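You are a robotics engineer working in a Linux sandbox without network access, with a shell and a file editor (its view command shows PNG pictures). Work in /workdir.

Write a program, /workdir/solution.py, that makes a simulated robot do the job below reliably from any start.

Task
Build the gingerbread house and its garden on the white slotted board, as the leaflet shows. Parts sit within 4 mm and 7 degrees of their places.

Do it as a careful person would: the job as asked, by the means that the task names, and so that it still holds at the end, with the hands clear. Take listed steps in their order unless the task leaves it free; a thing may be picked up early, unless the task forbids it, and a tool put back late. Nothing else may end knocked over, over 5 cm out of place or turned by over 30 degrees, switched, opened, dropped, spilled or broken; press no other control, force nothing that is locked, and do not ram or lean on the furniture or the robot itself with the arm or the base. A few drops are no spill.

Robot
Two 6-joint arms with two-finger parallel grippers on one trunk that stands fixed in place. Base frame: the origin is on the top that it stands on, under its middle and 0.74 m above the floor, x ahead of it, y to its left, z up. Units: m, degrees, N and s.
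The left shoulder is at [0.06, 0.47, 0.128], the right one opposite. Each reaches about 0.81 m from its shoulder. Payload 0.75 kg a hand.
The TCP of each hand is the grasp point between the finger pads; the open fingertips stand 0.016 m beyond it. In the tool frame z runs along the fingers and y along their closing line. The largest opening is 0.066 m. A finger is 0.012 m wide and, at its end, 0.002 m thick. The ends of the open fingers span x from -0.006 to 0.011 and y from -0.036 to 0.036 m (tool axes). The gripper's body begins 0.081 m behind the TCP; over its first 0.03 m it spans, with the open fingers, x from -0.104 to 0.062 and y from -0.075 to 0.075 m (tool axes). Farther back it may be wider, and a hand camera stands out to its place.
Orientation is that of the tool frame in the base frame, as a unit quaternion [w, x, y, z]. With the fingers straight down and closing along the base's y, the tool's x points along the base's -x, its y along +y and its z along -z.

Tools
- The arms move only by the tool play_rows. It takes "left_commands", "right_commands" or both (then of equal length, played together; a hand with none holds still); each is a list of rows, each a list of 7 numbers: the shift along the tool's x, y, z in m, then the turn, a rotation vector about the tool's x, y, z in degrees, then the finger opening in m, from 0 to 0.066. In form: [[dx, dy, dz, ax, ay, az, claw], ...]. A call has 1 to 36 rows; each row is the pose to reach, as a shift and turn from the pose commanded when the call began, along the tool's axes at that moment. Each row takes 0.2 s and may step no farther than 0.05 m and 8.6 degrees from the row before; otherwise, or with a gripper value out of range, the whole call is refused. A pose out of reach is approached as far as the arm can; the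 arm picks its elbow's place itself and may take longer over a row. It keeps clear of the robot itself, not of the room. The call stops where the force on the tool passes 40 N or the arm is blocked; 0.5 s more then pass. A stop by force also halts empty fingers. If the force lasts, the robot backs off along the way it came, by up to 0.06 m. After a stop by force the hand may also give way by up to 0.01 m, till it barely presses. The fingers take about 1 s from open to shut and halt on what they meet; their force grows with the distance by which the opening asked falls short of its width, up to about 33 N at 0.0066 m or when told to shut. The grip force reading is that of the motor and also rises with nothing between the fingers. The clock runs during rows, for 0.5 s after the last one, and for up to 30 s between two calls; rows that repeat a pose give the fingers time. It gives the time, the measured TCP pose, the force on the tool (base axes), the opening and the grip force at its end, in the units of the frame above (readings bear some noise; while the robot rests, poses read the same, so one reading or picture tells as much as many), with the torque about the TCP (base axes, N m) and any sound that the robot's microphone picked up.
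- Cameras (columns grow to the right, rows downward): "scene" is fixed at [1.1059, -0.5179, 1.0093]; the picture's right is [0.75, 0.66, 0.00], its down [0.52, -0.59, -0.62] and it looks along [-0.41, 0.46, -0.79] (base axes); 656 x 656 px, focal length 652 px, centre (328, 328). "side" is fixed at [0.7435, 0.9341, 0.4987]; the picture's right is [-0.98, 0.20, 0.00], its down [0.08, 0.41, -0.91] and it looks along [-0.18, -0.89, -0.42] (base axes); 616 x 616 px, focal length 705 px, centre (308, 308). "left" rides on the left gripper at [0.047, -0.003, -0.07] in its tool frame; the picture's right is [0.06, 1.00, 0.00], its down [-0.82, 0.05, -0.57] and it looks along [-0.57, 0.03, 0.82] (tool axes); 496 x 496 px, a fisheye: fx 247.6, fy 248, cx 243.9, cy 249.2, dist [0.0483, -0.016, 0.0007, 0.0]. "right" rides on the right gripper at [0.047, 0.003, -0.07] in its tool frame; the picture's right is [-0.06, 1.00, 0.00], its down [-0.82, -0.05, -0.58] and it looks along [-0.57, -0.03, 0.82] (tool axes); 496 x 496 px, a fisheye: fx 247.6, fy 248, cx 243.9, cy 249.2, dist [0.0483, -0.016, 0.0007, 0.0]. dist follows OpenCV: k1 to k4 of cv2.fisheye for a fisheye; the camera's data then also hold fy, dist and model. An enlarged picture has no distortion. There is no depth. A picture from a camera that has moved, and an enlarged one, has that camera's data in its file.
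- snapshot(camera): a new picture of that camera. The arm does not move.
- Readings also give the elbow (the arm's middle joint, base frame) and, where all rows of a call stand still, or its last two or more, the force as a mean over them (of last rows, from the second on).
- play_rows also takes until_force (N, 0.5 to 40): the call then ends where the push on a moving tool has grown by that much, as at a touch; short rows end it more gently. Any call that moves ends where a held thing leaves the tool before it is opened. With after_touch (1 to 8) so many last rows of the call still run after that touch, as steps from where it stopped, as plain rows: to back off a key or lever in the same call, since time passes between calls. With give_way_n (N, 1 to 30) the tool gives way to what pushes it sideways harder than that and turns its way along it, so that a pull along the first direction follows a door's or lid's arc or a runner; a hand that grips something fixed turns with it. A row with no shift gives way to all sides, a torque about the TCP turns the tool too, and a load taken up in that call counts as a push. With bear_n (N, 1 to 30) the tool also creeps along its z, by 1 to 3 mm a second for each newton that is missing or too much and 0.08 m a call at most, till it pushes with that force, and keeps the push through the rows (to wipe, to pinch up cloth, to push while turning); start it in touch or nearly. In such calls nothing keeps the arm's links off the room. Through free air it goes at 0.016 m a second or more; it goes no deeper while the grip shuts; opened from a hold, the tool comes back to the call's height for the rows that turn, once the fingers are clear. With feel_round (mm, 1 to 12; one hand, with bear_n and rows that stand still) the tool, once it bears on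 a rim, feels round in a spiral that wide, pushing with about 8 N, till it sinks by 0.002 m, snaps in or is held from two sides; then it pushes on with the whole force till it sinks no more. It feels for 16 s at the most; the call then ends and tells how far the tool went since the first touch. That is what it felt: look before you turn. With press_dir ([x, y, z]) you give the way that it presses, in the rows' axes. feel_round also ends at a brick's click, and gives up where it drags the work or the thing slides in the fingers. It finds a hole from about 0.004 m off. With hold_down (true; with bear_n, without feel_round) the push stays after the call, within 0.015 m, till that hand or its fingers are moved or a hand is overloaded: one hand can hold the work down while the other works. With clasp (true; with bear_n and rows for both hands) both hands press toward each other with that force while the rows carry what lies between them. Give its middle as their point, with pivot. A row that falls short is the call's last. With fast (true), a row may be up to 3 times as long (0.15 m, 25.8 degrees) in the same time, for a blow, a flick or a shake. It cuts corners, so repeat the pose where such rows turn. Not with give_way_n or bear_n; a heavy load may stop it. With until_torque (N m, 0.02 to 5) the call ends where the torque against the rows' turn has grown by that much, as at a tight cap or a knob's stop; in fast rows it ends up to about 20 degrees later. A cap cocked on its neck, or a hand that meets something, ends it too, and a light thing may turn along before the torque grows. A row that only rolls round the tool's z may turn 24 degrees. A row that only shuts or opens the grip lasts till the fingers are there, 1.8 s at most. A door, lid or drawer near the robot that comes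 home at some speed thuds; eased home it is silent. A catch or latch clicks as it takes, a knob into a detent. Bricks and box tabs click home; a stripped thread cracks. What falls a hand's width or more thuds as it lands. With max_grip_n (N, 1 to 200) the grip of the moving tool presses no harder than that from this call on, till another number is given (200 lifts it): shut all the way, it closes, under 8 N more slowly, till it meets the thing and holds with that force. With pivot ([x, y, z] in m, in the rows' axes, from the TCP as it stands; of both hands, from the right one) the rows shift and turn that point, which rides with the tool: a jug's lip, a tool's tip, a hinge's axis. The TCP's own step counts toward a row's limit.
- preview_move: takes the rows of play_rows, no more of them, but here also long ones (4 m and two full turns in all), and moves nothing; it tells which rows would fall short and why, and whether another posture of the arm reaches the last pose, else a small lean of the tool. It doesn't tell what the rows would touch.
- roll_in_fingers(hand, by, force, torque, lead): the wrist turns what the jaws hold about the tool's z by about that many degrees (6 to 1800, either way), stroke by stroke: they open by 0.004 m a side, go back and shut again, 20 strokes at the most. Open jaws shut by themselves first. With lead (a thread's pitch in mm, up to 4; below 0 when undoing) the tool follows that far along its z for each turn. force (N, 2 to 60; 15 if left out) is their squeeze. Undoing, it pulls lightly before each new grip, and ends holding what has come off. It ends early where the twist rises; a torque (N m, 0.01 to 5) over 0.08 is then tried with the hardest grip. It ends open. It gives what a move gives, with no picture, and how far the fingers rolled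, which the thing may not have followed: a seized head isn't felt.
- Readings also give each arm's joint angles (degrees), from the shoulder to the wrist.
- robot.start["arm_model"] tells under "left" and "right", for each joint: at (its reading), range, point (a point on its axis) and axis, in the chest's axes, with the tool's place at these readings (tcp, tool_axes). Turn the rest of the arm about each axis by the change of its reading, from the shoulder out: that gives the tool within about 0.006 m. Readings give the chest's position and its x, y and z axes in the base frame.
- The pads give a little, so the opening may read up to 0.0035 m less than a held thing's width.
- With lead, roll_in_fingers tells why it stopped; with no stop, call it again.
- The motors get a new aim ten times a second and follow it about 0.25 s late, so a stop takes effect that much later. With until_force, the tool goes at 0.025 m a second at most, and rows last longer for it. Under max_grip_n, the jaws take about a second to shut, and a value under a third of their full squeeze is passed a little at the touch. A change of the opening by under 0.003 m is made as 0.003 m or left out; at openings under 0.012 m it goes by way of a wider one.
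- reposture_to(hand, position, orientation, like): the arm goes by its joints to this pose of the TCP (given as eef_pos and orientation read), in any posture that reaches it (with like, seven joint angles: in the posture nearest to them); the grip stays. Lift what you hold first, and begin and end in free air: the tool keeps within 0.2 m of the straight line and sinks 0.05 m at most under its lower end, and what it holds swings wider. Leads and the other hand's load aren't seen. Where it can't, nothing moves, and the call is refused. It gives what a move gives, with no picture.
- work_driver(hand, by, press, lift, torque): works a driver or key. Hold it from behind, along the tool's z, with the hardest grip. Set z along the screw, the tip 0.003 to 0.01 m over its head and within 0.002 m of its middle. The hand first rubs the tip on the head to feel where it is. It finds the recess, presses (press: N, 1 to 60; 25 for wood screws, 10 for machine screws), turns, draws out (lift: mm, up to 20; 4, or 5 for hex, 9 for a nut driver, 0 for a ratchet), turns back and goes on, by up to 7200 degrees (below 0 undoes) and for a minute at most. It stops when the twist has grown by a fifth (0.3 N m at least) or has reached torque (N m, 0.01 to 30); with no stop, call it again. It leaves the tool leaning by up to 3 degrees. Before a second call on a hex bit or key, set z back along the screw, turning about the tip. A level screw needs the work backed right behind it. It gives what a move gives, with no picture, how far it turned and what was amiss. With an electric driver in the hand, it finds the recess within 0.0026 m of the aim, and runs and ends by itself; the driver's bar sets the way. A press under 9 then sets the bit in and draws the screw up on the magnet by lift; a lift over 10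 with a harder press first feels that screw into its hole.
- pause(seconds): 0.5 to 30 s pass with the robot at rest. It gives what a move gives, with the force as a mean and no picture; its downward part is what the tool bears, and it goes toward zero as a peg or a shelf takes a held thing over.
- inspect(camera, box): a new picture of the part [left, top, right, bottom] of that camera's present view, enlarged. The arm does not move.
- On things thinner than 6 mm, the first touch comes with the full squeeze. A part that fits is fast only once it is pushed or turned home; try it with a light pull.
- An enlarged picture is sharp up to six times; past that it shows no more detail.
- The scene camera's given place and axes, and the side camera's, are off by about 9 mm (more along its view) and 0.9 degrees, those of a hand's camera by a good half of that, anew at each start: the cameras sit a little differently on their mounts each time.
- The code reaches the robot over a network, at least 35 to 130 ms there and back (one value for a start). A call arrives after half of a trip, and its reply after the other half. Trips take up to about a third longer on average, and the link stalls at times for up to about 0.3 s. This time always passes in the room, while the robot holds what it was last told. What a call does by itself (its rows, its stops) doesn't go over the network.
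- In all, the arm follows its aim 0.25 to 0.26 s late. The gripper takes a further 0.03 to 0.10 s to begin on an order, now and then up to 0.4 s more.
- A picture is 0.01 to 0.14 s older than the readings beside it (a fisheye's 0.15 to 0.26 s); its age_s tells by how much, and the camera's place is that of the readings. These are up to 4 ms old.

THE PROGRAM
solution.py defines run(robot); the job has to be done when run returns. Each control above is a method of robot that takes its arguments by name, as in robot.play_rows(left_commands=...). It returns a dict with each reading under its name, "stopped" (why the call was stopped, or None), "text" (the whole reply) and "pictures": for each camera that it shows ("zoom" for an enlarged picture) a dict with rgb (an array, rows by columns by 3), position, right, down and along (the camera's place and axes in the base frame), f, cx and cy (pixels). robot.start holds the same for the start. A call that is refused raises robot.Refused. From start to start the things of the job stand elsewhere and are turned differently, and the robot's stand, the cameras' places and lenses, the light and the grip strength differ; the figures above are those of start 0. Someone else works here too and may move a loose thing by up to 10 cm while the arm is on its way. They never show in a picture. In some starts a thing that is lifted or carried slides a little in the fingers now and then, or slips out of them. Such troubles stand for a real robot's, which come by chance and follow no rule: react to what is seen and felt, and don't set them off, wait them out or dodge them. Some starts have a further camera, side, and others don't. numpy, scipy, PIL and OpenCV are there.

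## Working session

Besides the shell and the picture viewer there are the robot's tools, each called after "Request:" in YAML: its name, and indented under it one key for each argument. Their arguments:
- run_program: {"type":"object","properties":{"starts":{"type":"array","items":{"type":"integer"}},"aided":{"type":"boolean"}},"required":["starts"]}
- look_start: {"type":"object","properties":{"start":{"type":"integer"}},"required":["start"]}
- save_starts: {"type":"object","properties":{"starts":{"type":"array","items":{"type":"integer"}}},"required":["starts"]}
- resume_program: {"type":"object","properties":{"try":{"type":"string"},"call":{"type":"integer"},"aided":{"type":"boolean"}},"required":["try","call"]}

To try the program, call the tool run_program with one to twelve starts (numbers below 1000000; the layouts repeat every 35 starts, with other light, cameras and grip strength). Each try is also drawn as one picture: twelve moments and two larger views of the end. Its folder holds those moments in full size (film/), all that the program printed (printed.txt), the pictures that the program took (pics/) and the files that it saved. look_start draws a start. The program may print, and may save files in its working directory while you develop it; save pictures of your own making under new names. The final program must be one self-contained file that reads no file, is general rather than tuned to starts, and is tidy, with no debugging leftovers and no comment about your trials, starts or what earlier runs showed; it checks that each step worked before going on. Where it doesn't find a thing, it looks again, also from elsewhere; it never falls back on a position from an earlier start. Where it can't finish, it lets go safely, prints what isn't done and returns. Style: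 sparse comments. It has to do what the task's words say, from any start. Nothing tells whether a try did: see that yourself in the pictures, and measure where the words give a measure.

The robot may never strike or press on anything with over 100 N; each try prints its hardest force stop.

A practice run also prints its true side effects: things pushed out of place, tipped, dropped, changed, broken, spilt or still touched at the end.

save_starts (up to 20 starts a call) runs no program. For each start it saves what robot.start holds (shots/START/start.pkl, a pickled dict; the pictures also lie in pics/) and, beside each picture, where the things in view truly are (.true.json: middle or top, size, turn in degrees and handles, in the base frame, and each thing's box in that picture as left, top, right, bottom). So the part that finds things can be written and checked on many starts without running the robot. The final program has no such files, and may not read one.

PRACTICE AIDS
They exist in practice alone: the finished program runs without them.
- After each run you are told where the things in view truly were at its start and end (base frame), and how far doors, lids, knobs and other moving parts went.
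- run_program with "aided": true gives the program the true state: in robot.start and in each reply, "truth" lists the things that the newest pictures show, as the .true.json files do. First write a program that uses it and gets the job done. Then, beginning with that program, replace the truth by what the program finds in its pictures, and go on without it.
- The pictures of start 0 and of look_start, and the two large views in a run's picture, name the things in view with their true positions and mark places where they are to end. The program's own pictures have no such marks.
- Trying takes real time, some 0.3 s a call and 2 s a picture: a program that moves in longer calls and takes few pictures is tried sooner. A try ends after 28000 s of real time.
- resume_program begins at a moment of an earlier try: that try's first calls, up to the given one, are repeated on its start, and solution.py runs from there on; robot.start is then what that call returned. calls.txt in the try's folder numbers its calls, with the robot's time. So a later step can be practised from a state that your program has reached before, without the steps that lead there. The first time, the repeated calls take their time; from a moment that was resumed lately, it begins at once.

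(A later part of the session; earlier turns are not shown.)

```bash
cd /workdir && cat src/h_push.py src/i_job.py src/z_debug.txt x3.py build.py
```

```text
# ---------------------------------------------------------------- sliding the board and the racks

def slid(base, contacts, strokes, steps=10):
    """The poses that a base goes through while each of these points on it is pushed along its stroke."""
    reach = .55 * np.sqrt(4 * np.prod(base.shape.high[:2]))
    centre, yaw, poses = np.tile(base.T[:2, 3], (len(contacts), 1)), np.full(len(contacts), yaw_of(base.T)), []
    for k in range(steps):
        r, d = contacts + strokes * (k + .5) / steps - centre - strokes / steps / 2, strokes / steps
        v = (reach ** 2 * d + r * np.sum(r * d, 1)[:, None]) / (reach ** 2 + np.sum(r * r, 1))[:, None]
        centre, yaw = centre + v, yaw + (r[:, 0] * v[:, 1] - r[:, 1] * v[:, 0]) / reach ** 2
        poses.append(turn(2, yaw))
        poses[-1][:, :2, 3] = centre
    return np.stack(poses, 1)


def miss(poses, goal):
    turned = wrap(np.arctan2(poses[..., 1, 0], poses[..., 0, 0]) - yaw_of(goal))
    return np.hypot(norm(poses[..., :2, 3] - goal[:2, 3], axis=-1), 150 * turned)


@functools.lru_cache(None)
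def nudges(top):
    """Poses of the shut hand that touch a side face of this height, which stands at x = 0 facing -x, and their costs."""
    tips = np.vstack([finger.edges[:, :3] for finger in FINGERS])
    tools, costs = [], []
    for forward, aside, roll in itertools.product((-15, 0, 15, 30, 45), (-35, -18, 0, 18, 35), (0, 90, 180, 270)):
        T = turn(0, rad(aside)) @ turn(1, rad(-forward)) @ turn(2, rad(roll)) @ DOWN
        T = shift(z=top / 2 - 1 - apply(T, tips)[:, 2].min()) @ T
        low = apply(T, tips)
        tools.append(shift(-low[low[:, 2] < top, 0].max(), -apply(T, PAD)[1]) @ T)
        costs.append(((forward - 15) / 30) ** 2 + (aside / 30) ** 2)
    return np.array(tools), np.array(costs)


class Pusher(Hands):
    """Slides the bases over the table with a fingertip."""

    def strokes(self, base, goal):
        """Straight pushes that bring the base near the goal, best first: cost, contact frame on the base, stroke."""
        half, rows = base.shape.high, []
        far = norm(goal[:2, 3] - base.T[:2, 3])
        for k, along, slant, length in itertools.product(range(4), np.linspace(-.7, .7, 15), range(-27, 28, 3), (.85, 1, 1.15)):
            frame = turn(2, k * np.pi / 2) @ shift(-half[k % 2], along * half[1 - k % 2])
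            stroke = (base.T @ frame @ turn(2, rad(slant)))[:2, 0] * max(far, 15) * length
            if stroke @ (goal[:2, 3] - base.T[:2, 3]) > 0:
                rows.append((abs(slant) / 10, frame, stroke))
        costs, frames, strokes = map(np.array, zip(*rows))
        poses = slid(base, (base.T @ frames)[:, :2, 3], strokes)
        costs = costs + miss(poses[:, -1], goal)
        fixed, chosen = self.named('leaflet', *[k for k in BASES if k != base.kind]), []

        def gap(T):
            return min(clearance(base.shape, T, fixed, 8, table=False))

        need = min(gap(base.T[None]) - 3, 4)
        for i in np.argsort(costs)[:600]:
            if costs[i] < miss(base.T, goal) - 3 and all(norm(frames[i, :2, 3] - c[1][:2, 3]) > 5 for c in chosen) and gap(poses[i]) > need:
                chosen.append((costs[i], frames[i], strokes[i]))
                if len(chosen) == 9:
                    break
        return chosen

    def plan_push(self, base, goal):
        tools, costs = nudges(base.shape.high[2])
        riders = self.riders(base)
        bases = [b for b in self.named(*BASES) if b is not base]
        best = (np.inf,)
        for cost, frame, stroke in self.strokes(base, goal):
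            for arm in self.arms.values():
                T = base.T @ frame @ shift(-2) @ tools
                ways = [T @ shift(z=-55)] + [shift(*stroke * k) @ T for k in (0, .35, .7, 1)] + [shift(*stroke, 45) @ T]
                q = arm.joints(np.stack(ways, 1))
                total = cost / 5 + costs + strain(q).max(1) + 20 * (np.ptp(q[..., 5], axis=1) > 3)
                order = np.argsort(total)[:40]
                order = order[total[order] < best[0]]
                if not len(order):
                    continue
                near = room(arm, q[order, :2].reshape(-1, 6), [b for b in riders if b is not base], 0, 12, table=False).reshape(-1, 2).min(1)
                rest = room(arm, q[order].reshape(-1, 6), self.others(*riders, *bases), 0, 12, table=False).reshape(-1, 6).min(1)
                squeeze = room(arm, q[order, :2].reshape(-1, 6), bases, 0, 5).reshape(-1, 2).min(1)
                free = np.minimum(near, rest)
                total = total[order] + np.where((free < 3) | (squeeze < -2.5), np.inf, ((12 - free) / 5) ** 2 + ((5 - squeeze) / 3) ** 2)
                if total.min() < best[0]:
                    best = total.min(), arm, frame, tools[order[total.argmin()]], stroke
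        return best

    def push(self, base, arm, frame, tool, stroke):
        for other in self.arms.values():
            if other is not arm:
                self.withdraw(other)

        def start():
            return base.T @ frame @ shift(-2) @ tool

        self.travel(arm, arm.joints(start() @ shift(z=-55)), 0)
        arm.move(start() @ shift(z=-35))
        if not self.observe([self.glance(arm)]).sound:
            raise Interrupted('the %s is not to be seen' % base.kind)
        arm.move(start() @ shift(z=-15), start(), pace=7, touching=True)
        T, way = start(), np.r_[unit(stroke), 0]
        log('  at edge', arm.tool.T[:3, 3] - T[:3, 3], arm.reply[arm.name + '_wrist_force'])  #D
        try:
            arm.move(shift(*2 * way) @ T, pace=4, touching=True, force=4 * way)
            arm.move(shift(*stroke) @ shift(*2 * way) @ T, pace=9, touching=True, force=8 * way)
            log('  pushed', stroke, arm.tool.T[:3, 3] - T[:3, 3], arm.reply[arm.name + '_wrist_force'])  #D
        finally:
            gone = (apply(arm.tool.T, PAD) - apply(T, PAD) - 2 * way)[:2]
            base.T = slid(base, (base.T @ frame)[None, :2, 3], gone[None])[0, -1]
            base.doubt(5, 5, 0, 0, 0, 2.5)
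            arm.relax()
            T = shift(*-4 * way) @ arm.tool.T
            arm.move(T, shift(z=20) @ T, shift(z=45) @ T @ shift(z=-10))
            for _ in range(2):
                fit = self.observe([self.glance(arm), self.overview()], base)
                if fit.sound and fit.share(*self.riders(base)) > .55:
                    break
                base.doubt(20, 20, 0, 0, 0, 8)

    def in_the_way(self, base, goal):
        """The loose parts that the base would run into, and those that may stir when it moves."""
        way = np.array([blend(base.T, goal, k) for k in np.linspace(0, 1, 16)])
        ahead, unsteady = [], []
        for part in self.things:
            if part.parent is None and part.kind not in BASES + ('leaflet',):
                free = clearance(base.shape, way, [part], 30, table=False)
                if free.min() < min(14, free[0] - 4):
                    ahead.append(part)
                elif free.min() < 4:
                    unsteady.append(part)
            elif part.parent is base and part.kind in LOLLIPOPS and part.T[2, 2] < .9:
                unsteady.append(part)
        return ahead, unsteady

    def stow(self, part):
        """Puts a loose part on its rack, where it rides along."""
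        garden = part.kind in LOLLIPOPS
        arm, rack = self.arms['left' if garden else 'right'], self.named('garden rack' if garden else 'house rack')[0]
        self.withdraw(self.arms['right' if garden else 'left'])
        if garden:
            self.fit_in(arm, rack, self.fetch(arm, part, rack, np.array(self.seats(rack, part.kind))))
            return
        seats = np.array([at(x, y, RACK_TOP, a) for x in range(25, 126, 20) for y in range(-110, 111, 20) for a in range(0, 180, 30)])
        free = clearance(part.shape, rack.T @ seats, self.others(part, rack), 25, table=False)
        overhang = (np.abs(apply(seats, part.shape.corners)[..., :2]) - rack.shape.high[:2]).max((1, 2))
        merit = np.where(free > 4, free - np.maximum(overhang, 0), -np.inf)
        seats = seats[np.argsort(-merit)[:min(40, np.isfinite(merit).sum())]]
        self.lay(arm, rack, self.fetch(arm, part, rack, seats))

    def slide(self, base, goal, within):
        """Clears the way and pushes the base to the goal."""
        for _ in range(7):
            if miss(base.T, goal) < within:
                return
            far = norm(goal[:2, 3] - base.T[:2, 3])
            ahead, unsteady = self.in_the_way(base, goal)
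            for part in dict.fromkeys([arm.held for arm in self.arms.values() if arm.held] + ahead):
                self.stow(part)
            for count in range(int(far / 220) + 1, int(far / 60) + 2):
                cost, *push = self.plan_push(base, blend(base.T, goal, 1 / count))
                if cost < 12:
                    break
            log('PUSH', base.kind, tw(base.T), 'to', tw(goal), cost, push and (push[0].name, push[1][:2, 3], tw(push[2] @ DOWN)[3:], push[3]))  #D
            if cost == np.inf:
                return
            self.push(base, *push)
            for part in unsteady:
                self.lose(part)
            self.hunt()


# ---------------------------------------------------------------- the job

class Job(Pusher):
    """Goes through the leaflet's steps. Neither arm reaches the whole board, so the board is slid to each in turn."""

    def persist(self, action, *args):
        """Carries an action out; after a trouble it takes stock and tries again."""
        for left in range(5, -1, -1):
            try:
                if left < 5:
                    self.recover()
                return action(*args)
            except Interrupted as trouble:
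                log('TROUBLE', action.__name__, repr(trouble), getattr(trouble.args[0], 'kind', ''), 'call', self.robot.n)  #D
                checkpoint(self, 'trouble%d' % self.robot.n)  #D
                if isinstance(trouble, Missing):
                    self.lose(trouble.args[0])
                if not left:
                    raise Failed(trouble) from trouble

    def recover(self):
        for arm in self.arms.values():
            if arm.held and arm.width < 3:
                self.lose(arm.held)
                arm.held = None
            self.withdraw(arm)
        self.audit()
        self.hunt()

    def bench(self, arm, steps):
        """The nearest place for the board at which this arm can do these steps."""
        board, leaflet = self.named('board')[0], self.named('leaflet')
        x0, y0 = board.T[:2, 3]
        best = (np.inf, None)
        for y in arm.side * np.arange(110, 251, 20):
            xs = np.arange(max(425, x0 - .45 * abs(y - y0)), 560, 5)
            for x in xs:
                T = shift(x, y) @ turn(2, self.home[board][1])
                way = np.array([blend(board.T, T, k) for k in np.linspace(.3, 1, 8)])
                if clearance(board.shape, way, leaflet, 20, table=False).min() > 12:
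                    break
            things, worst = [Body('board', T)] + leaflet + [Body(k, T @ S) for k, S in STEPS], 0
            for i in steps:
                kind, S = STEPS[i]
                tools, widths, costs = grasps(kind)
                easy = costs < (.45 if kind in LOLLIPOPS else 4)
                stance = Stance(arm, T @ S @ symmetries(kind), tools[easy], widths[easy], things[:i + 1 + len(leaflet)], SUNK.get(kind, 14) + 25)
                worst = max(worst, choose(costs[easy], stance)[0])
                if worst == np.inf:
                    break
            best = min(best, (min(worst, 99) - abs(y) / 1000, T), key=lambda b: b[0])
            if worst < 4.2:
                break
        log('bench', arm.name, best[0], tw(best[1]))  #D
        return best[1]

    def make_room(self, arm, rack, bench):
        """Slides the rack outwards until the board has room at its bench."""
        board = self.named('board')[0]
        edge = (apply(bench, board.shape.corners)[:, 1] * arm.side).max()
        dy = arm.side * max(edge + 28 + rack.shape.high[1] - arm.side * rack.T[1, 3], 0)
        x = np.clip(465, rack.T[0, 3] - .4 * abs(dy), rack.T[0, 3] + .2 * abs(dy))
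        self.persist(self.slide, rack, at(x, rack.T[1, 3] + dy, 0, np.degrees(yaw_of(rack.T)) * .3), 12)

    def step(self, arm, i):
        board, (kind, seat) = self.named('board')[0], STEPS[i]
        self.withdraw(self.arms['left' if arm.side < 0 else 'right'])
        parts = [p for p in self.named(kind) if p not in self.built.values()]
        if not parts:
            raise Interrupted('no %s is to be found' % kind)
        part = arm.held or (min(parts, key=lambda p: self.plan(arm, p, (board.T @ seat)[None])[0]) if parts[1:] else parts[0])
        if kind in LOLLIPOPS and not arm.held and part.T[2, 2] < .9 and self.plan(arm, part, (board.T @ seat)[None])[0] > 4:
            self.stow(part)
        seat = self.fetch(arm, part, board, seat[None])
        self.fit_in(arm, board, seat)
        part.rel, self.built[i] = seat, part
        checkpoint(self, 'step%d' % i)  #D

    def build(self, arm, steps):
        for i in steps:
            self.persist(self.step, arm, i)

    def work(self):
        right, left = self.arms['right'], self.arms['left']
        if not self.things:
            self.survey()
            self.built = {}
            self.home = {b: (b.T, yaw_of(b.T)) for b in self.named(*BASES)}
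            checkpoint(self, 'survey')  #D
        board, house, garden = [self.named(k)[0] for k in BASES]
        if 0 not in self.built:
            self.benches = {right: self.bench(right, range(9)), left: self.bench(left, range(9, 20))}
            self.make_room(left, garden, self.benches[left])
            self.make_room(right, house, self.benches[right])
            self.persist(self.slide, board, self.benches[right], 12)
            checkpoint(self, 'house')  #D
        self.build(right, [i for i in range(9) if i not in self.built])
        if 9 not in self.built:
            self.persist(self.slide, board, self.benches[left], 12)
            checkpoint(self, 'garden')  #D
        self.build(left, [i for i in range(9, 20) if i not in self.built])
        for base in (board, house, garden):
            self.persist(self.slide, base, self.home[base][0], 20)
        for arm in self.arms.values():
            self.withdraw(arm)


import pickle, time as _time, traceback, sys
np.set_printoptions(precision=2, suppress=True, linewidth=250)
_LOG = {'f': None, 'n': 0, 't0': _time.time(), 'robot': None, 'save': True}


def tw(T):
    v = to_twist(T)
    return np.r_[v[:3], np.degrees(v[3:])].round(1)


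def log(*a, level=1):
    if _LOG['f'] is None:
        _LOG['f'] = open('log.txt', 'w', buffering=1)
    print('%4d' % (_time.time() - _LOG['t0']), '#' * (level - 1), *['%.2f' % x if isinstance(x, float) else x for x in a], file=_LOG['f'])


def draw(view, bodies, blockers=None, k=2, crop=None, col=(255, 0, 255), im=None, sp=3):
    if im is None:
        im = cv2.resize(view.rgb[..., ::-1].astype(np.uint8), None, fx=k, fy=k, interpolation=cv2.INTER_CUBIC)
    for b in bodies:
        r = view.edges(b, bodies if blockers is None else blockers, sp / k * 2)
        for u, o in zip(view.project(apply(b.T, r[:, :3])), r[:, 10]):
            cv2.circle(im, tuple(np.round(((u + .5) * k - .5) * 16).astype(int)), 14, col if o else (255, 255, 0), -1, cv2.LINE_AA, 4)
    if crop is not None:
        im = im[crop[1] * k:crop[3] * k, crop[0] * k:crop[2] * k]
    return im


def record(world, views, fit=None):
    """Saves the state of the world with these views."""
    if not _LOG['save']:
        return
    _LOG['n'] += 1
    arms = {n: (a.tool.T, a.width, a.q, a.error.copy()) for n, a in world.arms.items()}
    V = [dict(jpg=cv2.imencode('.png', v.rgb[..., ::-1].astype(np.uint8))[1], f=v.f, c=v.c, dist=v.dist, T=v.camera.T, shade=[(b.T, (FINGERS + PALM + LINKS).index(b.shape), b.margin) for b in v.shade]) for v in views]
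    pickle.dump(dict(views=V, things=[(b.kind, b.T) for b in world.things], parents=[world.things.index(b.parent) if b.parent in world.things else -1 for b in world.things], arms=arms), open('rec%03d.pkl' % _LOG['n'], 'wb'))
    return _LOG['n']


class Counter:
    """Counts the calls, as calls.txt does."""

    def __init__(self, robot, n=0):
        self.robot, self.start, self.Refused, self.n = robot, robot.start, robot.Refused, n

    def __getattr__(self, name):
        def call(**k):
            self.n += 1
            return getattr(self.robot, name)(**k)
        return call


class _P(pickle.Pickler):
    def persistent_id(self, o):
        if isinstance(o, Counter): return ('robot', 0)
        if isinstance(o, Shape): return ('shape', (list(SHAPES.values()) + FINGERS + PALM + LINKS).index(o))
        if isinstance(o, type) and o.__name__ in ('Body', 'Arm', 'View'): return ('class', o.__name__)


def checkpoint(job, name):
    if not _LOG['save']:
        return
    log('CHECKPOINT', name, 'call', job.robot.n)
    job.whole.maps = {}
    state = dict(job.__dict__); whole = state.pop('whole')
    state['lens'] = dict(f=whole.f[0], cx=whole.c[0] + .5, cy=whole.c[1] + .5, size=whole.size)
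    replies = {a: a.reply for a in job.arms.values()}
    for a in replies: a.reply = {k: v for k, v in a.reply.items() if k != 'pictures'}
    _P(open('cp_%s.pkl' % name, 'wb')).dump((job.robot.n, state))


def restore(robot, path):
    class U(pickle.Unpickler):
        def persistent_load(self, i):
            return robot if i[0] == 'robot' else globals()[i[1]] if i[0] == 'class' else (list(SHAPES.values()) + FINGERS + PALM + LINKS)[i[1]]
    robot.n, state = U(open(path, 'rb')).load()
    job = Job.__new__(Job); lens = state.pop('lens'); job.__dict__.update(state)
    job.whole = View(dict(rgb=np.zeros((*lens['size'][::-1], 3)), **lens), job.scene)
    return job
RESUME = None


def run(robot):
    try:
        robot = Counter(robot)
        job = restore(robot, RESUME) if RESUME else Job(robot)
        job.work()
    except Exception:
        log(traceback.format_exc()); print(traceback.format_exc()[-300:])
"""build.py [final | tail.py]: writes solution.py"""
import glob,sys,re
src=''.join(open(f).read() for f in sorted(glob.glob('/workdir/src/[a-y]_*.py')))
if sys.argv[1:]==['final']:
    src=''.join(l for l in src.splitlines(True) if not l.rstrip().endswith('#D'))
else:
    src+=open('/workdir/src/z_debug.txt').read()
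    for f in sys.argv[1:]: src+='\n\n'+open(f).read()
compile(src,'solution.py','exec')
open('/workdir/solution.py','w').write(src)
print(len(src.splitlines()),'lines')
```

```bash
cd /workdir && cat sim.py lg.sh show.py dev.py ed.py cpinfo.py t20.py; ls runs | tail; ls runs/016_start2 | head -30; nproc; free -g
```

```text
# kinematic dry run: sim.py START | checkpoint.pkl
from dev import *
class Fake:
    class Refused(Exception): pass
    def __init__(s,n): s.start=start(n)
def perfect(job):
    rows=[0]
    class F:
        sound=True; seen={}
        def share(s,*a): return 1.
    job.observe=lambda *a:F(); job.glance=job.overview=job.zoom=lambda *a:None; job.robot.n=0; job.lost=[]
    def lose(p):
        if p.parent is None:
            T=p.T; d=T[:3,2]*[1,1,0]
            if p.kind in LOLLIPOPS: p.T=shift(*apply(T,(0,0,STICK))[:2],BALL)@turn(2,np.arctan2(d[1],d[0]))@turn(1,rad(81))@shift(z=-STICK)
            else: p.T=shift(*T[:2,3])@turn(2,yaw_of(T))
    job.lose=lose; job.persist=lambda f,*a:f(*a)
    for arm in job.arms.values():
        def follow(path,opening=None,touching=False,force=None,arm=arm):
            if not touching:
                c=room(arm,np.array(path),job.others(arm.held),arm.width if opening is None else opening,5,arm.held)[3:]
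                if len(c) and c.min()<0: print('      TOUCH %.1f'%c.min(),c.argmin(),len(c),traceback.extract_stack()[-3].name)
            rows[0]+=len(path); arm.locate(np.array(path[-1])); arm.aim=arm.q
            if opening is not None: arm.opening=opening; arm.width=arm.width if arm.held else opening
        def grip(o,arm=arm,**k): arm.width=o if o else sys._getframe(1).f_locals.get('width',0); arm.opening=o
        arm.follow=follow; arm.grip=grip; arm.in_step=True
    return rows
import dev
_log=dev.log
def _flog(*a,level=1):
    if level==1 and str(a[0])[:2]!='  ' and a[0]!='RESULT' or a[0]=='  detour': _log(*a)
dev.log=_flog
for a in sys.argv[1:]:
    print('=====',a)
    if a.isdigit():
        job=Job(Fake(int(a))); B=job.things=true_world(int(a)); B.append(Body('leaflet',at(min(300,B[0].T[0,3]-160),0)))
        h,g=[job.named(k)[0] for k in RACK_SEATS]
        B+=[Body('roof',h.T@at(90,-70,14,70),h),Body('roof',h.T@at(110,80,14,10),h),Body('chimney',h.T@at(20,-40,14,30),h),Body('blue lollipop',g.T@at(-26,0,5),g),
            Body('red lollipop',g.T@at(0,170,2.7,100)@turn(1,rad(81))),Body('green lollipop',g.T@at(-130,0,2.7,10)@turn(1,rad(-81)))]
        job.built={}; job.home={b:(b.T,yaw_of(b.T)) for b in job.named(*BASES)}
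    else: job=restore(Counter(Fake(0)),a)
    rows=perfect(job)
    try: job.work()
    except Exception: print(traceback.format_exc()[-700:])
    print('rows',rows,[round(float(miss(b.T,job.home[b][0]))) for b in job.home])
#!/bin/bash
# lg.sh RUN [regex] [from] [to]
awk -v a=${3:-0} -v b=${4:-999999} '$1+0>=a && $1+0<=b' /workdir/runs/$1/log.txt | grep -v -E '^ *[0-9]+ #' | grep -E "${2:-.}" | sed -E 's/ +/ /g; s/\[ /[/g; s/ \]/]/g; s/\. / /g; s/\.\]/]/g' | cut -c1-${W:-190}
# show.py RUN size N[:view] ... : overlays of recorded fits
from dev import *
ims=[]; size=int(sys.argv[2])
for a in sys.argv[3:]:
    raw=a.endswith('r'); a=a.rstrip('r'); run=sys.argv[1]
    if '/' in a: run,a=a.split('/')
    V,B,A,d=rec(run,int(a.split(':')[0]))
    for v in (V if ':' not in a else [V[int(a.split(':')[1])]]):
        im=draw(v,[] if raw else B+[],B+(A if not v.shade else []),sp=5); cv2.putText(im,a,(8,40),0,1.3,(0,255,255),3); ims.append(im)
mont(ims,min(len(ims),1980//size),'v/a.png',size)
import os
os.environ['OMP_NUM_THREADS']=os.environ['OPENBLAS_NUM_THREADS']='1'
import glob,json,pickle,time,sys
_src=''.join(open(f).read() for f in sorted(glob.glob('/workdir/src/[a-y]_*.py')))+open('/workdir/src/z_debug.txt').read()
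open('/workdir/all.py','w').write(_src)
exec(compile(_src,'/workdir/all.py','exec'))
_LOG['f']=sys.stdout; _LOG['save']=False
from mont import mont
from truth import truth
def load(f):
    p=json.load(open(f[:-4]+'.json')); p['rgb']=cv2.imread(f)[...,::-1].copy(); return p
def start(s): return pickle.load(open(f'/workdir/shots/{s}/start.pkl','rb'))
def true_world(s):
    T=truth(s); b=[t for t in T if 'board' in t['name']][0]
    board=Body('board',at(b['centre'][0]*1e3,b['centre'][1]*1e3,0,b['yaw'])); B=[board]
    for rack,(k1,k2) in (('house rack',('door','ridge')),('garden rack',('notched tree','pointed tree'))):
        P=[np.array([t for t in T if k in t['name']][0]['centre'][:2])*1e3 for k in (k1,k2)]
        Q=[dict(RACK_SEATS[rack])[k][:2,3] for k in (k1,k2)]
        yaw=np.arctan2(*(P[1]-P[0])[::-1])-np.arctan2(*(Q[1]-Q[0])[::-1]); R=turn(2,yaw)
        c=(P[0]+P[1])/2-R[:2,:2]@(Q[0]+Q[1])/2
        r=Body(rack,shift(*c)@R); B.append(r)
        B+=[Body(k,r.T@S,r) for k,S in RACK_SEATS[rack] if k in TAB]
    return B
def rpose(r,h):
    q=r[h+'_orientation']; T=shift(*np.array(r[h+'_eef_pos'])*1e3); T[:3,:3]=Rotation.from_quat([*q[1:],q[0]]).as_matrix(); return T
_s=start(0); camera_pose_rel=inv(rpose(_s,'right'))@camera_pose(_s['pictures']['right'])
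def rec(run,n):
    d=pickle.load(open(glob.glob(f'/workdir/runs/{run}*/rec%03d.pkl'%n)[0],'rb')); V=[]
    for v in d['views']:
        p=dict(rgb=cv2.imdecode(v['jpg'],1)[...,::-1],f=v['f'][0],fy=v['f'][1],cx=v['c'][0]+.5,cy=v['c'][1]+.5,dist=v['dist'],model='fisheye' if v['dist'] is not None else None)
        S=[Body('arm',T,None,(FINGERS+PALM+LINKS)[i]) for T,i,m in v.get('shade',())]
        for b,x in zip(S,v.get('shade',())): b.margin=x[2]
        if 'shade' not in v and v['dist'] is not None: S=[Body('arm',v['T']@inv(camera_pose_rel)@shift(y=s*33),None,f) for s,f in zip((1,-1),FINGERS)]
        V.append(View(p,Body('camera',v['T']),S))
    B=[Body(k,T) for k,T in d['things']]; A=[]
    for T,w,*_ in d['arms'].values():
        A+=[Body('finger',T@shift(y=s*w/2),None,f) for s,f in zip((1,-1),FINGERS)]+[Body('palm',T,None,p) for p in PALM[1:]]
    return V,B,A,d
def sub(p,*pairs):
    p='/workdir/'+p; s=open(p).read()
    for a,b in zip(pairs[::2],pairs[1::2]):
        assert s.count(a)==1,(p,a,s.count(a)); s=s.replace(a,b)
    open(p,'w').write(s)
def between(p,a,b,new):
    p='/workdir/'+p; s=open(p).read(); assert s.count(a)==1,(a,s.count(a)); i=s.index(a); j=s.index(b,i+1) if b else len(s)
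    open(p,'w').write(s[:i]+new+s[j:])
from dev import *
class Fake:
    class Refused(Exception): pass
    def __init__(s,n): s.start=start(n)
def cp(p): return restore(Counter(Fake(0)),p if p.endswith('pkl') else glob.glob('/workdir/runs/%s*/cp_%s.pkl'%tuple(p.split(':')))[0])
if __name__=='__main__':
  for p in sys.argv[1:]:
    job=cp(p)
    for b in job.things: print('%-15s'%b.kind,b.centre,'yaw %.1f tilt %.1f'%(np.degrees(yaw_of(b.T)),np.degrees(np.arccos(np.clip(b.T[2,2],-1,1)))),b.parent and b.parent.kind)
    for a in job.arms.values(): print(a.name,np.degrees(a.error[:6]),a.error[6:9],np.degrees(a.error[9:11]),a.error[11:16],np.degrees(a.error[16:]))
from dev import *
import re
ims=[]
for run in sys.argv[1:]:
    L=open(glob.glob('runs/%s*/log.txt'%run)[0]).read().splitlines()
    recs=[int(l.split()[-1]) for l in L if re.search(r'seek \[\] rec|\| chimney',l)][:6]
    for n in recs:
        V,B,A,d=rec(run,n); C=[b for b in B if b.kind=='chimney']
        if not C: continue
        part=C[0]; T0=part.T; out=[]
        if not any(v.inside(v.project(part.centre)) for v in V): continue
        for a in (0,90):
            part.T=T0@turn(2,rad(a))
            fit=Fit(V,[part],{part:spread(1,1,1,2,2,2)},B,spacing=1.5).refine()
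            out.append('%.2f %.0f'%(fit.share(part),fit.support.get(part,0)))
        print(run,n,len(V),'yaw %.0f'%np.degrees(yaw_of(T0)),out)
        part.T=T0
        for v in V:
            u=v.project(part.centre).astype(int); r=int(norm(v.project(part.centre+v.camera.T[:3,0]*28)-u)); u=np.clip(u,r,v.size-r)
            if len(ims)<30: ims.append(draw(v,[part],B,k=max(2,140//r),crop=(*(u-r),*(u+r)),sp=9)); cv2.putText(ims[-1],'%s:%d'%(run[9:],n),(4,20),0,.6,(0,255,255),2)
mont(ims,8,'v/a.png',247)
012_start21
013_start26
014_start1
014_start4
015_start2
015_start5
016_start11
016_start12
016_start2
016_start5
calls.txt
cp_garden.pkl
cp_house.pkl
cp_step0.pkl
cp_step1.pkl
cp_step10.pkl
cp_step11.pkl
cp_step12.pkl
cp_step13.pkl
cp_step14.pkl
cp_step2.pkl
cp_step3.pkl
cp_step4.pkl
cp_step5.pkl
cp_step6.pkl
cp_step7.pkl
cp_step8.pkl
cp_step9.pkl
cp_survey.pkl
cp_trouble1015.pkl
cp_trouble331.pkl
cp_trouble517.pkl
cp_trouble573.pkl
cp_trouble692.pkl
cp_trouble806.pkl
cp_trouble853.pkl
cp_trouble911.pkl
cp_trouble969.pkl
film
film.png
2
               total        used        free      shared  buff/cache   available
Mem:               3           0           3           0           0           3
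Swap:              0           0           0
```

View /workdir/start0/pics/000_scene.png

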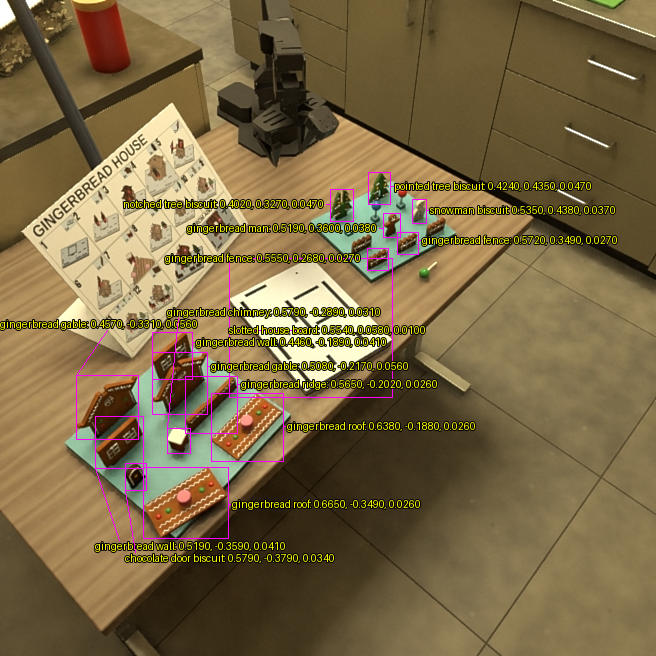

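```bash
cd /workdir && W=170 ./lg.sh 016_start2 'PUSH|FETCH|RESULT|TROUBLE|CHECKPOINT|STOPPED|bench|at edge|find|base' 0 2300
```

```text
 31 base garden rack 0.53 [503.8 336.1 0 0 0 -1]
 33 base house rack 0.87 [499.8 -310.1 0 0 0 1.5]
 34 base board 0.85 [469.4 -4.4 0 0 0 92.8]
 43 base leaflet 0.76 [322.3 -17.2 0 0 0 2.1]
 62 find blue lollipop 1.35 [436.6 173.4 19.6 122.2 33.4 -102.2]
 68 find red lollipop 1.12 [497.8 161.6 4.3 99.8 32.9 -114.4]
 72 find green lollipop 1.30 [638.9 296.9 18.3 -49.2 90.7 48.7]
 96 find roof 1.29 [634.6 -220.5 14.6 0.1 0.2 -178]
 102 find roof 1.40 [641.5 -465.9 14.7 0.2 0.1 104.2]
 107 find chimney 1.18 [540.9 -359.6 15.4 5.8 -5.4 -131.7]
 116 CHECKPOINT survey call 30
 128 bench right 3.02 [445 -190 0 0 0 93.1]
 141 bench left 3.85 [430 150 0 0 0 93.1]
 142 PUSH garden rack [533.2 280.4 0 0 0 -0.7] to [470.1 438.2 0 0 0 -0.2] 2.98 ('left', array([55., -120]), array([-0 , 28.2, 177.8]), array([-67.29, 156.02]))
 163 at edge [1.22 1.1 -0.33] [-9.4, 6.3, 0.2]
 199 find blue lollipop 1.13 [442 177.5 7.1 106 31 -114.4]
 200 find red lollipop 1.22 [498.3 160.7 5.4 101.6 33 -113.6]
 218 find green lollipop 1.20 [636.2 290.9 7 -42.8 78.7 52.7]
 224 PUSH house rack [521.3 -330.4 0 0 0 1.7] to [465 -498.2 0 0 0 0.5] 3.22 ('right', array([40.5, 140]), array([17.9, -14.9, -2.4]), array([-49.76, -169.83]))
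 237 at edge [-3.15 1.19 2.61] [-8.1, -5.1, 7.8]
 278 find roof 1.36 [614 -620.2 14.5 -0.6 -0.2 -71.9]
 286 PUSH house rack [484.7 -492.7 0 0 0 5.3] to [465 -498.2 0 0 0 0.5] 2.46 ('right', array([135., -42]), array([-11.8, 11.8, -89.4]), array([-19.83, -12.54]))
 298 at edge [-0.61 -2.31 1.29] [-10.7, 0.6, 3.1]
 330 find roof 1.40 [594.3 -630.4 15 0.1 0.4 105.4]
 338 PUSH board [490.2 -26.9 0 0 0 93] to [445 -190 0 0 0 93.1] 2.62 ('left', array([135., -40]), array([0., -45., 0]), array([-43.67, -163.48]))
 351 at edge [0.55 2.06 -1.39] [-8.0, 5.6, 1.6]
 372 CHECKPOINT house call 94
 378 FETCH wall 0.00 [0 0 51] tilt 0.00
 439 RESULT wall [0.4 -0.3 -1 -0.7 0.4 0.1] 0.93
 439 CHECKPOINT step0 call 112
 439 FETCH wall 0.04 [0 0 51] tilt 0.00
 502 RESULT wall [0.1 -0.3 -0.6 -0.3 0.2 -0.1] 0.95
 502 CHECKPOINT step1 call 129
 502 FETCH gable 0.02 [0 0 52] tilt 0.00
 564 RESULT gable [-0.8 -0.9 -0.4 -0.3 0.9 -0.1] 0.87
 564 CHECKPOINT step2 call 146
 564 FETCH gable 0.02 [0 0 52] tilt 0.00
 624 RESULT gable [0.3 0.2 -0.5 0.1 -0.5 -0.1] 0.91
 624 CHECKPOINT step3 call 163
 625 FETCH door 4.09 [0 1.5 38] tilt 18.00
 731 RESULT door [-0.3 -0.5 -1.1 0.1 0.7 0.4] 0.89
 731 CHECKPOINT step4 call 188
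 733 FETCH roof 2.31 [0 -0 15] tilt 20.00
 777 RESULT roof [-5.2 1.1 -0.1 -0.2 -0 0.1] 0.91
 777 CHECKPOINT step5 call 204
 778 FETCH roof 1.58 [0 -0 15] tilt 10.00
 824 RESULT roof [2.4 1.7 -0.5 -1.3 0.5 -0.6] 0.81
 824 CHECKPOINT step6 call 220
 824 FETCH ridge 1.58 [18 0 36] tilt 0.00
 873 RESULT ridge [-1.3 -1.8 -4.4 -1.9 2.2 -0.1] 0.86
 873 CHECKPOINT step7 call 237
 874 FETCH chimney 0.39 [0 0 21] tilt 0.00
 945 RESULT chimney [-2.6 -0.9 3.9 -0.5 -0.5 0.3] 0.84
 945 CHECKPOINT step8 call 256
 955 FETCH blue lollipop 2.52 [0 0 51] tilt 60.00
1042 RESULT blue lollipop [1.5 0.3 -1.5 0.4 -0.1 -0.3] 0.83
1043 FETCH red lollipop 2.29 [0 0 51] tilt 40.00
1225 TROUBLE slide Interrupted('the red lollipop does not go in') call 331
1225 CHECKPOINT trouble331 call 331
1364 RESULT red lollipop [5.6 1.3 -2.6 -0.3 -5.9 -0.1] 0.92
1364 PUSH board [453.3 -189.8 0 0 0 93.4] to [430 150 0 0 0 93.1] 0.32 ('right', array([-135., 0]), array([0., -15., 0]), array([-10.12, 170]))
1380 at edge [1.34 -0.9 -0.51] [1.0, -1.4, 5.6]
1401 PUSH board [439.1 -28.1 0 0 0 96.9] to [430 150 0 0 0 93.1] 0.83 ('right', array([-135., 10]), array([23.5, -23.5, -87.8]), array([-21.37, 177.07]))
1412 at edge [-0.44 -0.98 -0.64] [-6.2, -3.8, 2.3]
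1436 PUSH board [426.2 142.8 0 0 0 96.8] to [430 150 0 0 0 93.1] 1.83 ('right', array([-135., 70]), array([23.5, -23.5, -87.8]), array([-1.52, 12.66]))
1448 at edge [1.45 -0.33 0.11] [-5.0, -7.6, 1.2]
1463 CHECKPOINT garden call 396
1472 FETCH notched tree 0.28 [0 0 42.5] tilt 0.00
1540 RESULT notched tree [-0.8 -0.3 0.7 0.1 0.8 -0.2] 0.89
1540 CHECKPOINT step9 call 414
1542 FETCH pointed tree 2.67 [18 0 36] tilt 10.00
1622 RESULT pointed tree [-0 -0.7 -1.1 -0.3 -0.1 -1.8] 0.83
1622 CHECKPOINT step10 call 433
1622 FETCH snowman 0.04 [0 0 48] tilt 0.00
1695 RESULT snowman [1.8 -0.3 -2.4 0.1 -0.2 -0.9] 0.81
1695 CHECKPOINT step11 call 450
1696 FETCH man 1.01 [6 0 45.2] tilt 20.00
1777 RESULT man [0.1 -0.4 -0.9 0.1 -0.2 -1] 0.91
1777 CHECKPOINT step12 call 467
1779 FETCH blue lollipop 0.51 [0 -0 51] tilt 0.00
2035 TROUBLE step Interrupted('the blue lollipop does not go in') call 517
2035 CHECKPOINT trouble517 call 517
2091 find chimney 0.93 [396 127 121.8 6.7 -6.6 -174.6]
```

```bash
cd /workdir && W=150 ./lg.sh 016_start11 'PUSH|FETCH|RESULT|TROUBLE|STOPPED|bench|at edge|pushed|laid' 0 1500; tail -3 runs/016_start2/calls.txt | cut -c1-200; ls runs/016_start2/film
```

```text
 109 bench right 2.70 [428.6 -210 0 0 0 89.9]
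 133 bench left 3.73 [438.2 190 0 0 0 89.9]
 133 PUSH garden rack [453.7 321.4 -0 0 0 -0.6] to [465 473.2 0 0 0 -0.2] 1.14 ('left', array([-11., -120]), array([0., -15., 0]), array([17.59, 151.2
 158 at edge [-0.18 -1.98 7.88] [1.2, -3.9, 14.4]
 166 pushed [17.59 151.25] [17.39 138.24 10.7] [3.6, -11.5, 7.3]
 199 PUSH garden rack [471.7 450.7 0 0 0 -0.4] to [465 473.2 0 0 0 -0.2] 0.44 ('left', array([44., -120]), array([-23.5, -0 , 178.5]), array([-5.91, 2
 210 at edge [0.21 0 0.05] [1.8, -0.4, 2.7]
 216 pushed [-5.91 22.75] [-8.19 24.9 -0.34] [9.6, -8.1, -2.6]
 240 PUSH house rack [470.9 -315.9 0 0 0 -0.3] to [465 -513.2 0 0 0 -0.1] 1.33 ('right', array([0., 140]), array([17.9, -14.9, -2.4]), array([-1.07, -
 252 at edge [-2.07 3.22 2.42] [-1.4, 2.6, 7.2]
 265 pushed [-1.07 -197.46] [-2.83 -188.72 2.42] [5.5, 12.6, -1.1]
 275 PUSH board [522.7 -0 0 0 0 89.9] to [428.6 -210 0 0 0 89.9] 1.13 ('left', array([135., -60]), array([17.6, -29.8, -4.7]), array([-47 , -104.99]))
 293 at edge [3.21 2.55 11.73] [-15.8, 11.0, 10.5]
 300 pushed [-47 -104.99] [-25.99 -88.66 13.04] [-5.6, 15.1, 6.6]
 308 PUSH board [486.7 -84.9 0 0 0 86.2] to [428.6 -210 0 0 0 89.9] 2.78 ('left', array([135., -50]), array([-44.9, -26.5, 167.4]), array([-64.42, -12
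 324 at edge [-0.1 0.46 0.96] [-7.7, 6.8, 1.1]
 335 pushed [-64.42 -121.97] [-59.81 -118.49 0.48] [-8.3, 18.0, 1.3]
 344 PUSH board [474.5 -207.3 0 0 0 80.2] to [428.6 -210 0 0 0 89.9] 2.66 ('right', array([67.5, -100]), array([-2.4, 25.6, 86.3]), array([-51.53, 11.
 366 at edge [2.29 -1.55 2.27] [-6.6, -4.2, 2.7]
 371 pushed [-51.53 11.74] [-48.95 9.04 5.41] [15.7, 4.8, -0.3]
 378 FETCH wall 0.00 [0 0 51] tilt 0.00
 442 RESULT wall [-0.1 -1.8 -1 -1.2 0 0] 0.95
 442 FETCH wall 0.00 [0 0 51] tilt 0.00
 503 RESULT wall [-0.2 -0.9 -0.7 -0.9 0.1 -0] 0.95
 504 FETCH gable 0.02 [0 0 52] tilt 0.00
 564 RESULT gable [-0.5 -0.9 -0.9 -0.2 0.8 -0.1] 0.89
 565 FETCH gable 0.02 [0 0 52] tilt 0.00
 616 RESULT gable [-0.2 -0.5 -1.1 -0.1 0.5 0.2] 0.91
 618 FETCH door 4.26 [0 1.5 42] tilt 18.00
 692 RESULT door [0 -1.7 1.5 1 0.2 0.6] 0.64
 693 FETCH roof 2.35 [0 0 15] tilt 20.00
 735 laid [0.6 0.3 -1.5 0 0 -0] [-5.1, -7.6, -0.4]
 743 RESULT roof [2.2 -0.8 -1.2 2 -0.3 -0.1] 0.88
 744 FETCH roof 1.31 [0 0 15] tilt 0.00
 782 laid [-1 -2.2 -0.5 -0.4 -0 0.3] [0.2, 0.4, 6.2]
 789 RESULT roof [0.2 -1.5 -1.1 1.3 0.5 0.2] 0.86
 790 FETCH ridge 1.58 [18 0 36] tilt 0.00
 835 RESULT ridge [-1.4 -1.5 -5.2 -2.8 1.6 -0.2] 0.83
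 835 FETCH chimney 0.39 [0 0 21] tilt 0.00
 892 RESULT chimney [-2.6 -0.1 4.6 -0 -0.2 -0.7] 0.93
 900 FETCH green lollipop 2.79 [0 0 51] tilt 70.00
 975 RESULT green lollipop [2 -0.3 0.2 0.1 0.2 0.2] 0.89
 976 PUSH board [430.8 -207 0 0 0 86.3] to [438.2 190 0 0 0 89.9] 0.98 ('right', array([-135., -10]), array([11.8, -11.8, -89.4]), array([2.47, 198.5]
 989 at edge [-0.19 -0.52 -1.04] [-0.3, -0.2, 2.6]
1003 pushed [2.47 198.5] [7.43 192.29 -0.66] [-7.8, -13.4, -0.1]
1011 PUSH board [429.2 -15.4 0 0 0 90.4] to [438.2 190 0 0 0 89.9] 1.69 ('right', array([-135., 10]), array([-46.6, -0 , 173.9]), array([9.35, 205.37]
1024 at edge [1.99 -3.99 0.03] [-6.5, -7.4, 4.1]
1044 pushed [9.35 205.37] [27.81 193.34 1.21] [-6.9, -18.3, 0.9]
1054 PUSH board [406.8 176.8 0 0 0 101.4] to [438.2 190 0 0 0 89.9] 3.52 ('left', array([81., 100]), array([0., -15., 0]), array([33.08, 20.99]))
1077 STOPPED t: 654.8
1077 TROUBLE slide Interrupted('stopped in row 7 (left hand): the force on the tool passed its limit at 55 N (the readings are from after the stop); t
1106 PUSH board [406.9 176.6 0 0 0 101.4] to [438.2 190 0 0 0 89.9] 3.51 ('left', array([81., 100]), array([0., -15., 0]), array([33.07, 20.98]))
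1119 STOPPED t: 684.4
1119 TROUBLE slide Interrupted('stopped in row 7 (left hand): the force on the tool passed its limit at 57 N (the readings are from after the stop); t
1164 PUSH board [407.2 176.7 0 0 0 101.4] to [438.2 190 0 0 0 89.9] 3.53 ('left', array([81., 100]), array([0., -15., 0]), array([32.71, 20.76]))
1177 STOPPED t: 721.9
1177 TROUBLE slide Interrupted('stopped in row 7 (left hand): the force on the tool passed its limit at 57 N (the readings are from after the stop); t
1199 PUSH board [407 176.5 0 0 0 101.4] to [438.2 190 0 0 0 89.9] 3.52 ('left', array([81., 100]), array([0., -15., 0]), array([32.93, 20.9]))
1214 STOPPED t: 739.4
1214 TROUBLE slide Interrupted('stopped in row 7 (left hand): the force on the tool passed its limit at 60 N (the readings are from after the stop); t
1236 PUSH board [407.1 176.5 0 0 0 101.4] to [438.2 190 0 0 0 89.9] 3.53 ('left', array([81., 100]), array([0., -15., 0]), array([32.89, 20.87]))
1257 STOPPED t: 757.2
1257 TROUBLE slide Interrupted('stopped in row 7 (left hand): the force on the tool passed its limit at 58 N (the readings are from after the stop); t
1272 PUSH board [407.2 176.4 0 0 0 101.4] to [438.2 190 0 0 0 89.9] 3.54 ('left', array([81., 100]), array([0., -15., 0]), array([32.86, 20.85]))
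1285 STOPPED t: 774.2
1285 TROUBLE slide Interrupted('stopped in row 6 (left hand): the force on the tool passed its limit at 58 N (the readings are from after the stop); t
 self.persist(self.slide, board, self.benches[left], 12)
1013 2858.3 s snapshot
1014 2858.7 s inspect
1015 2874.4 s play_rows
00_0s.png
01_115s.png
02_184s.png
03_343s.png
04_657s.png
05_931s.png
06_1099s.png
07_1431s.png
08_1926s.png
09_2434s.png
10_2700s.png
11_2874s.png
```

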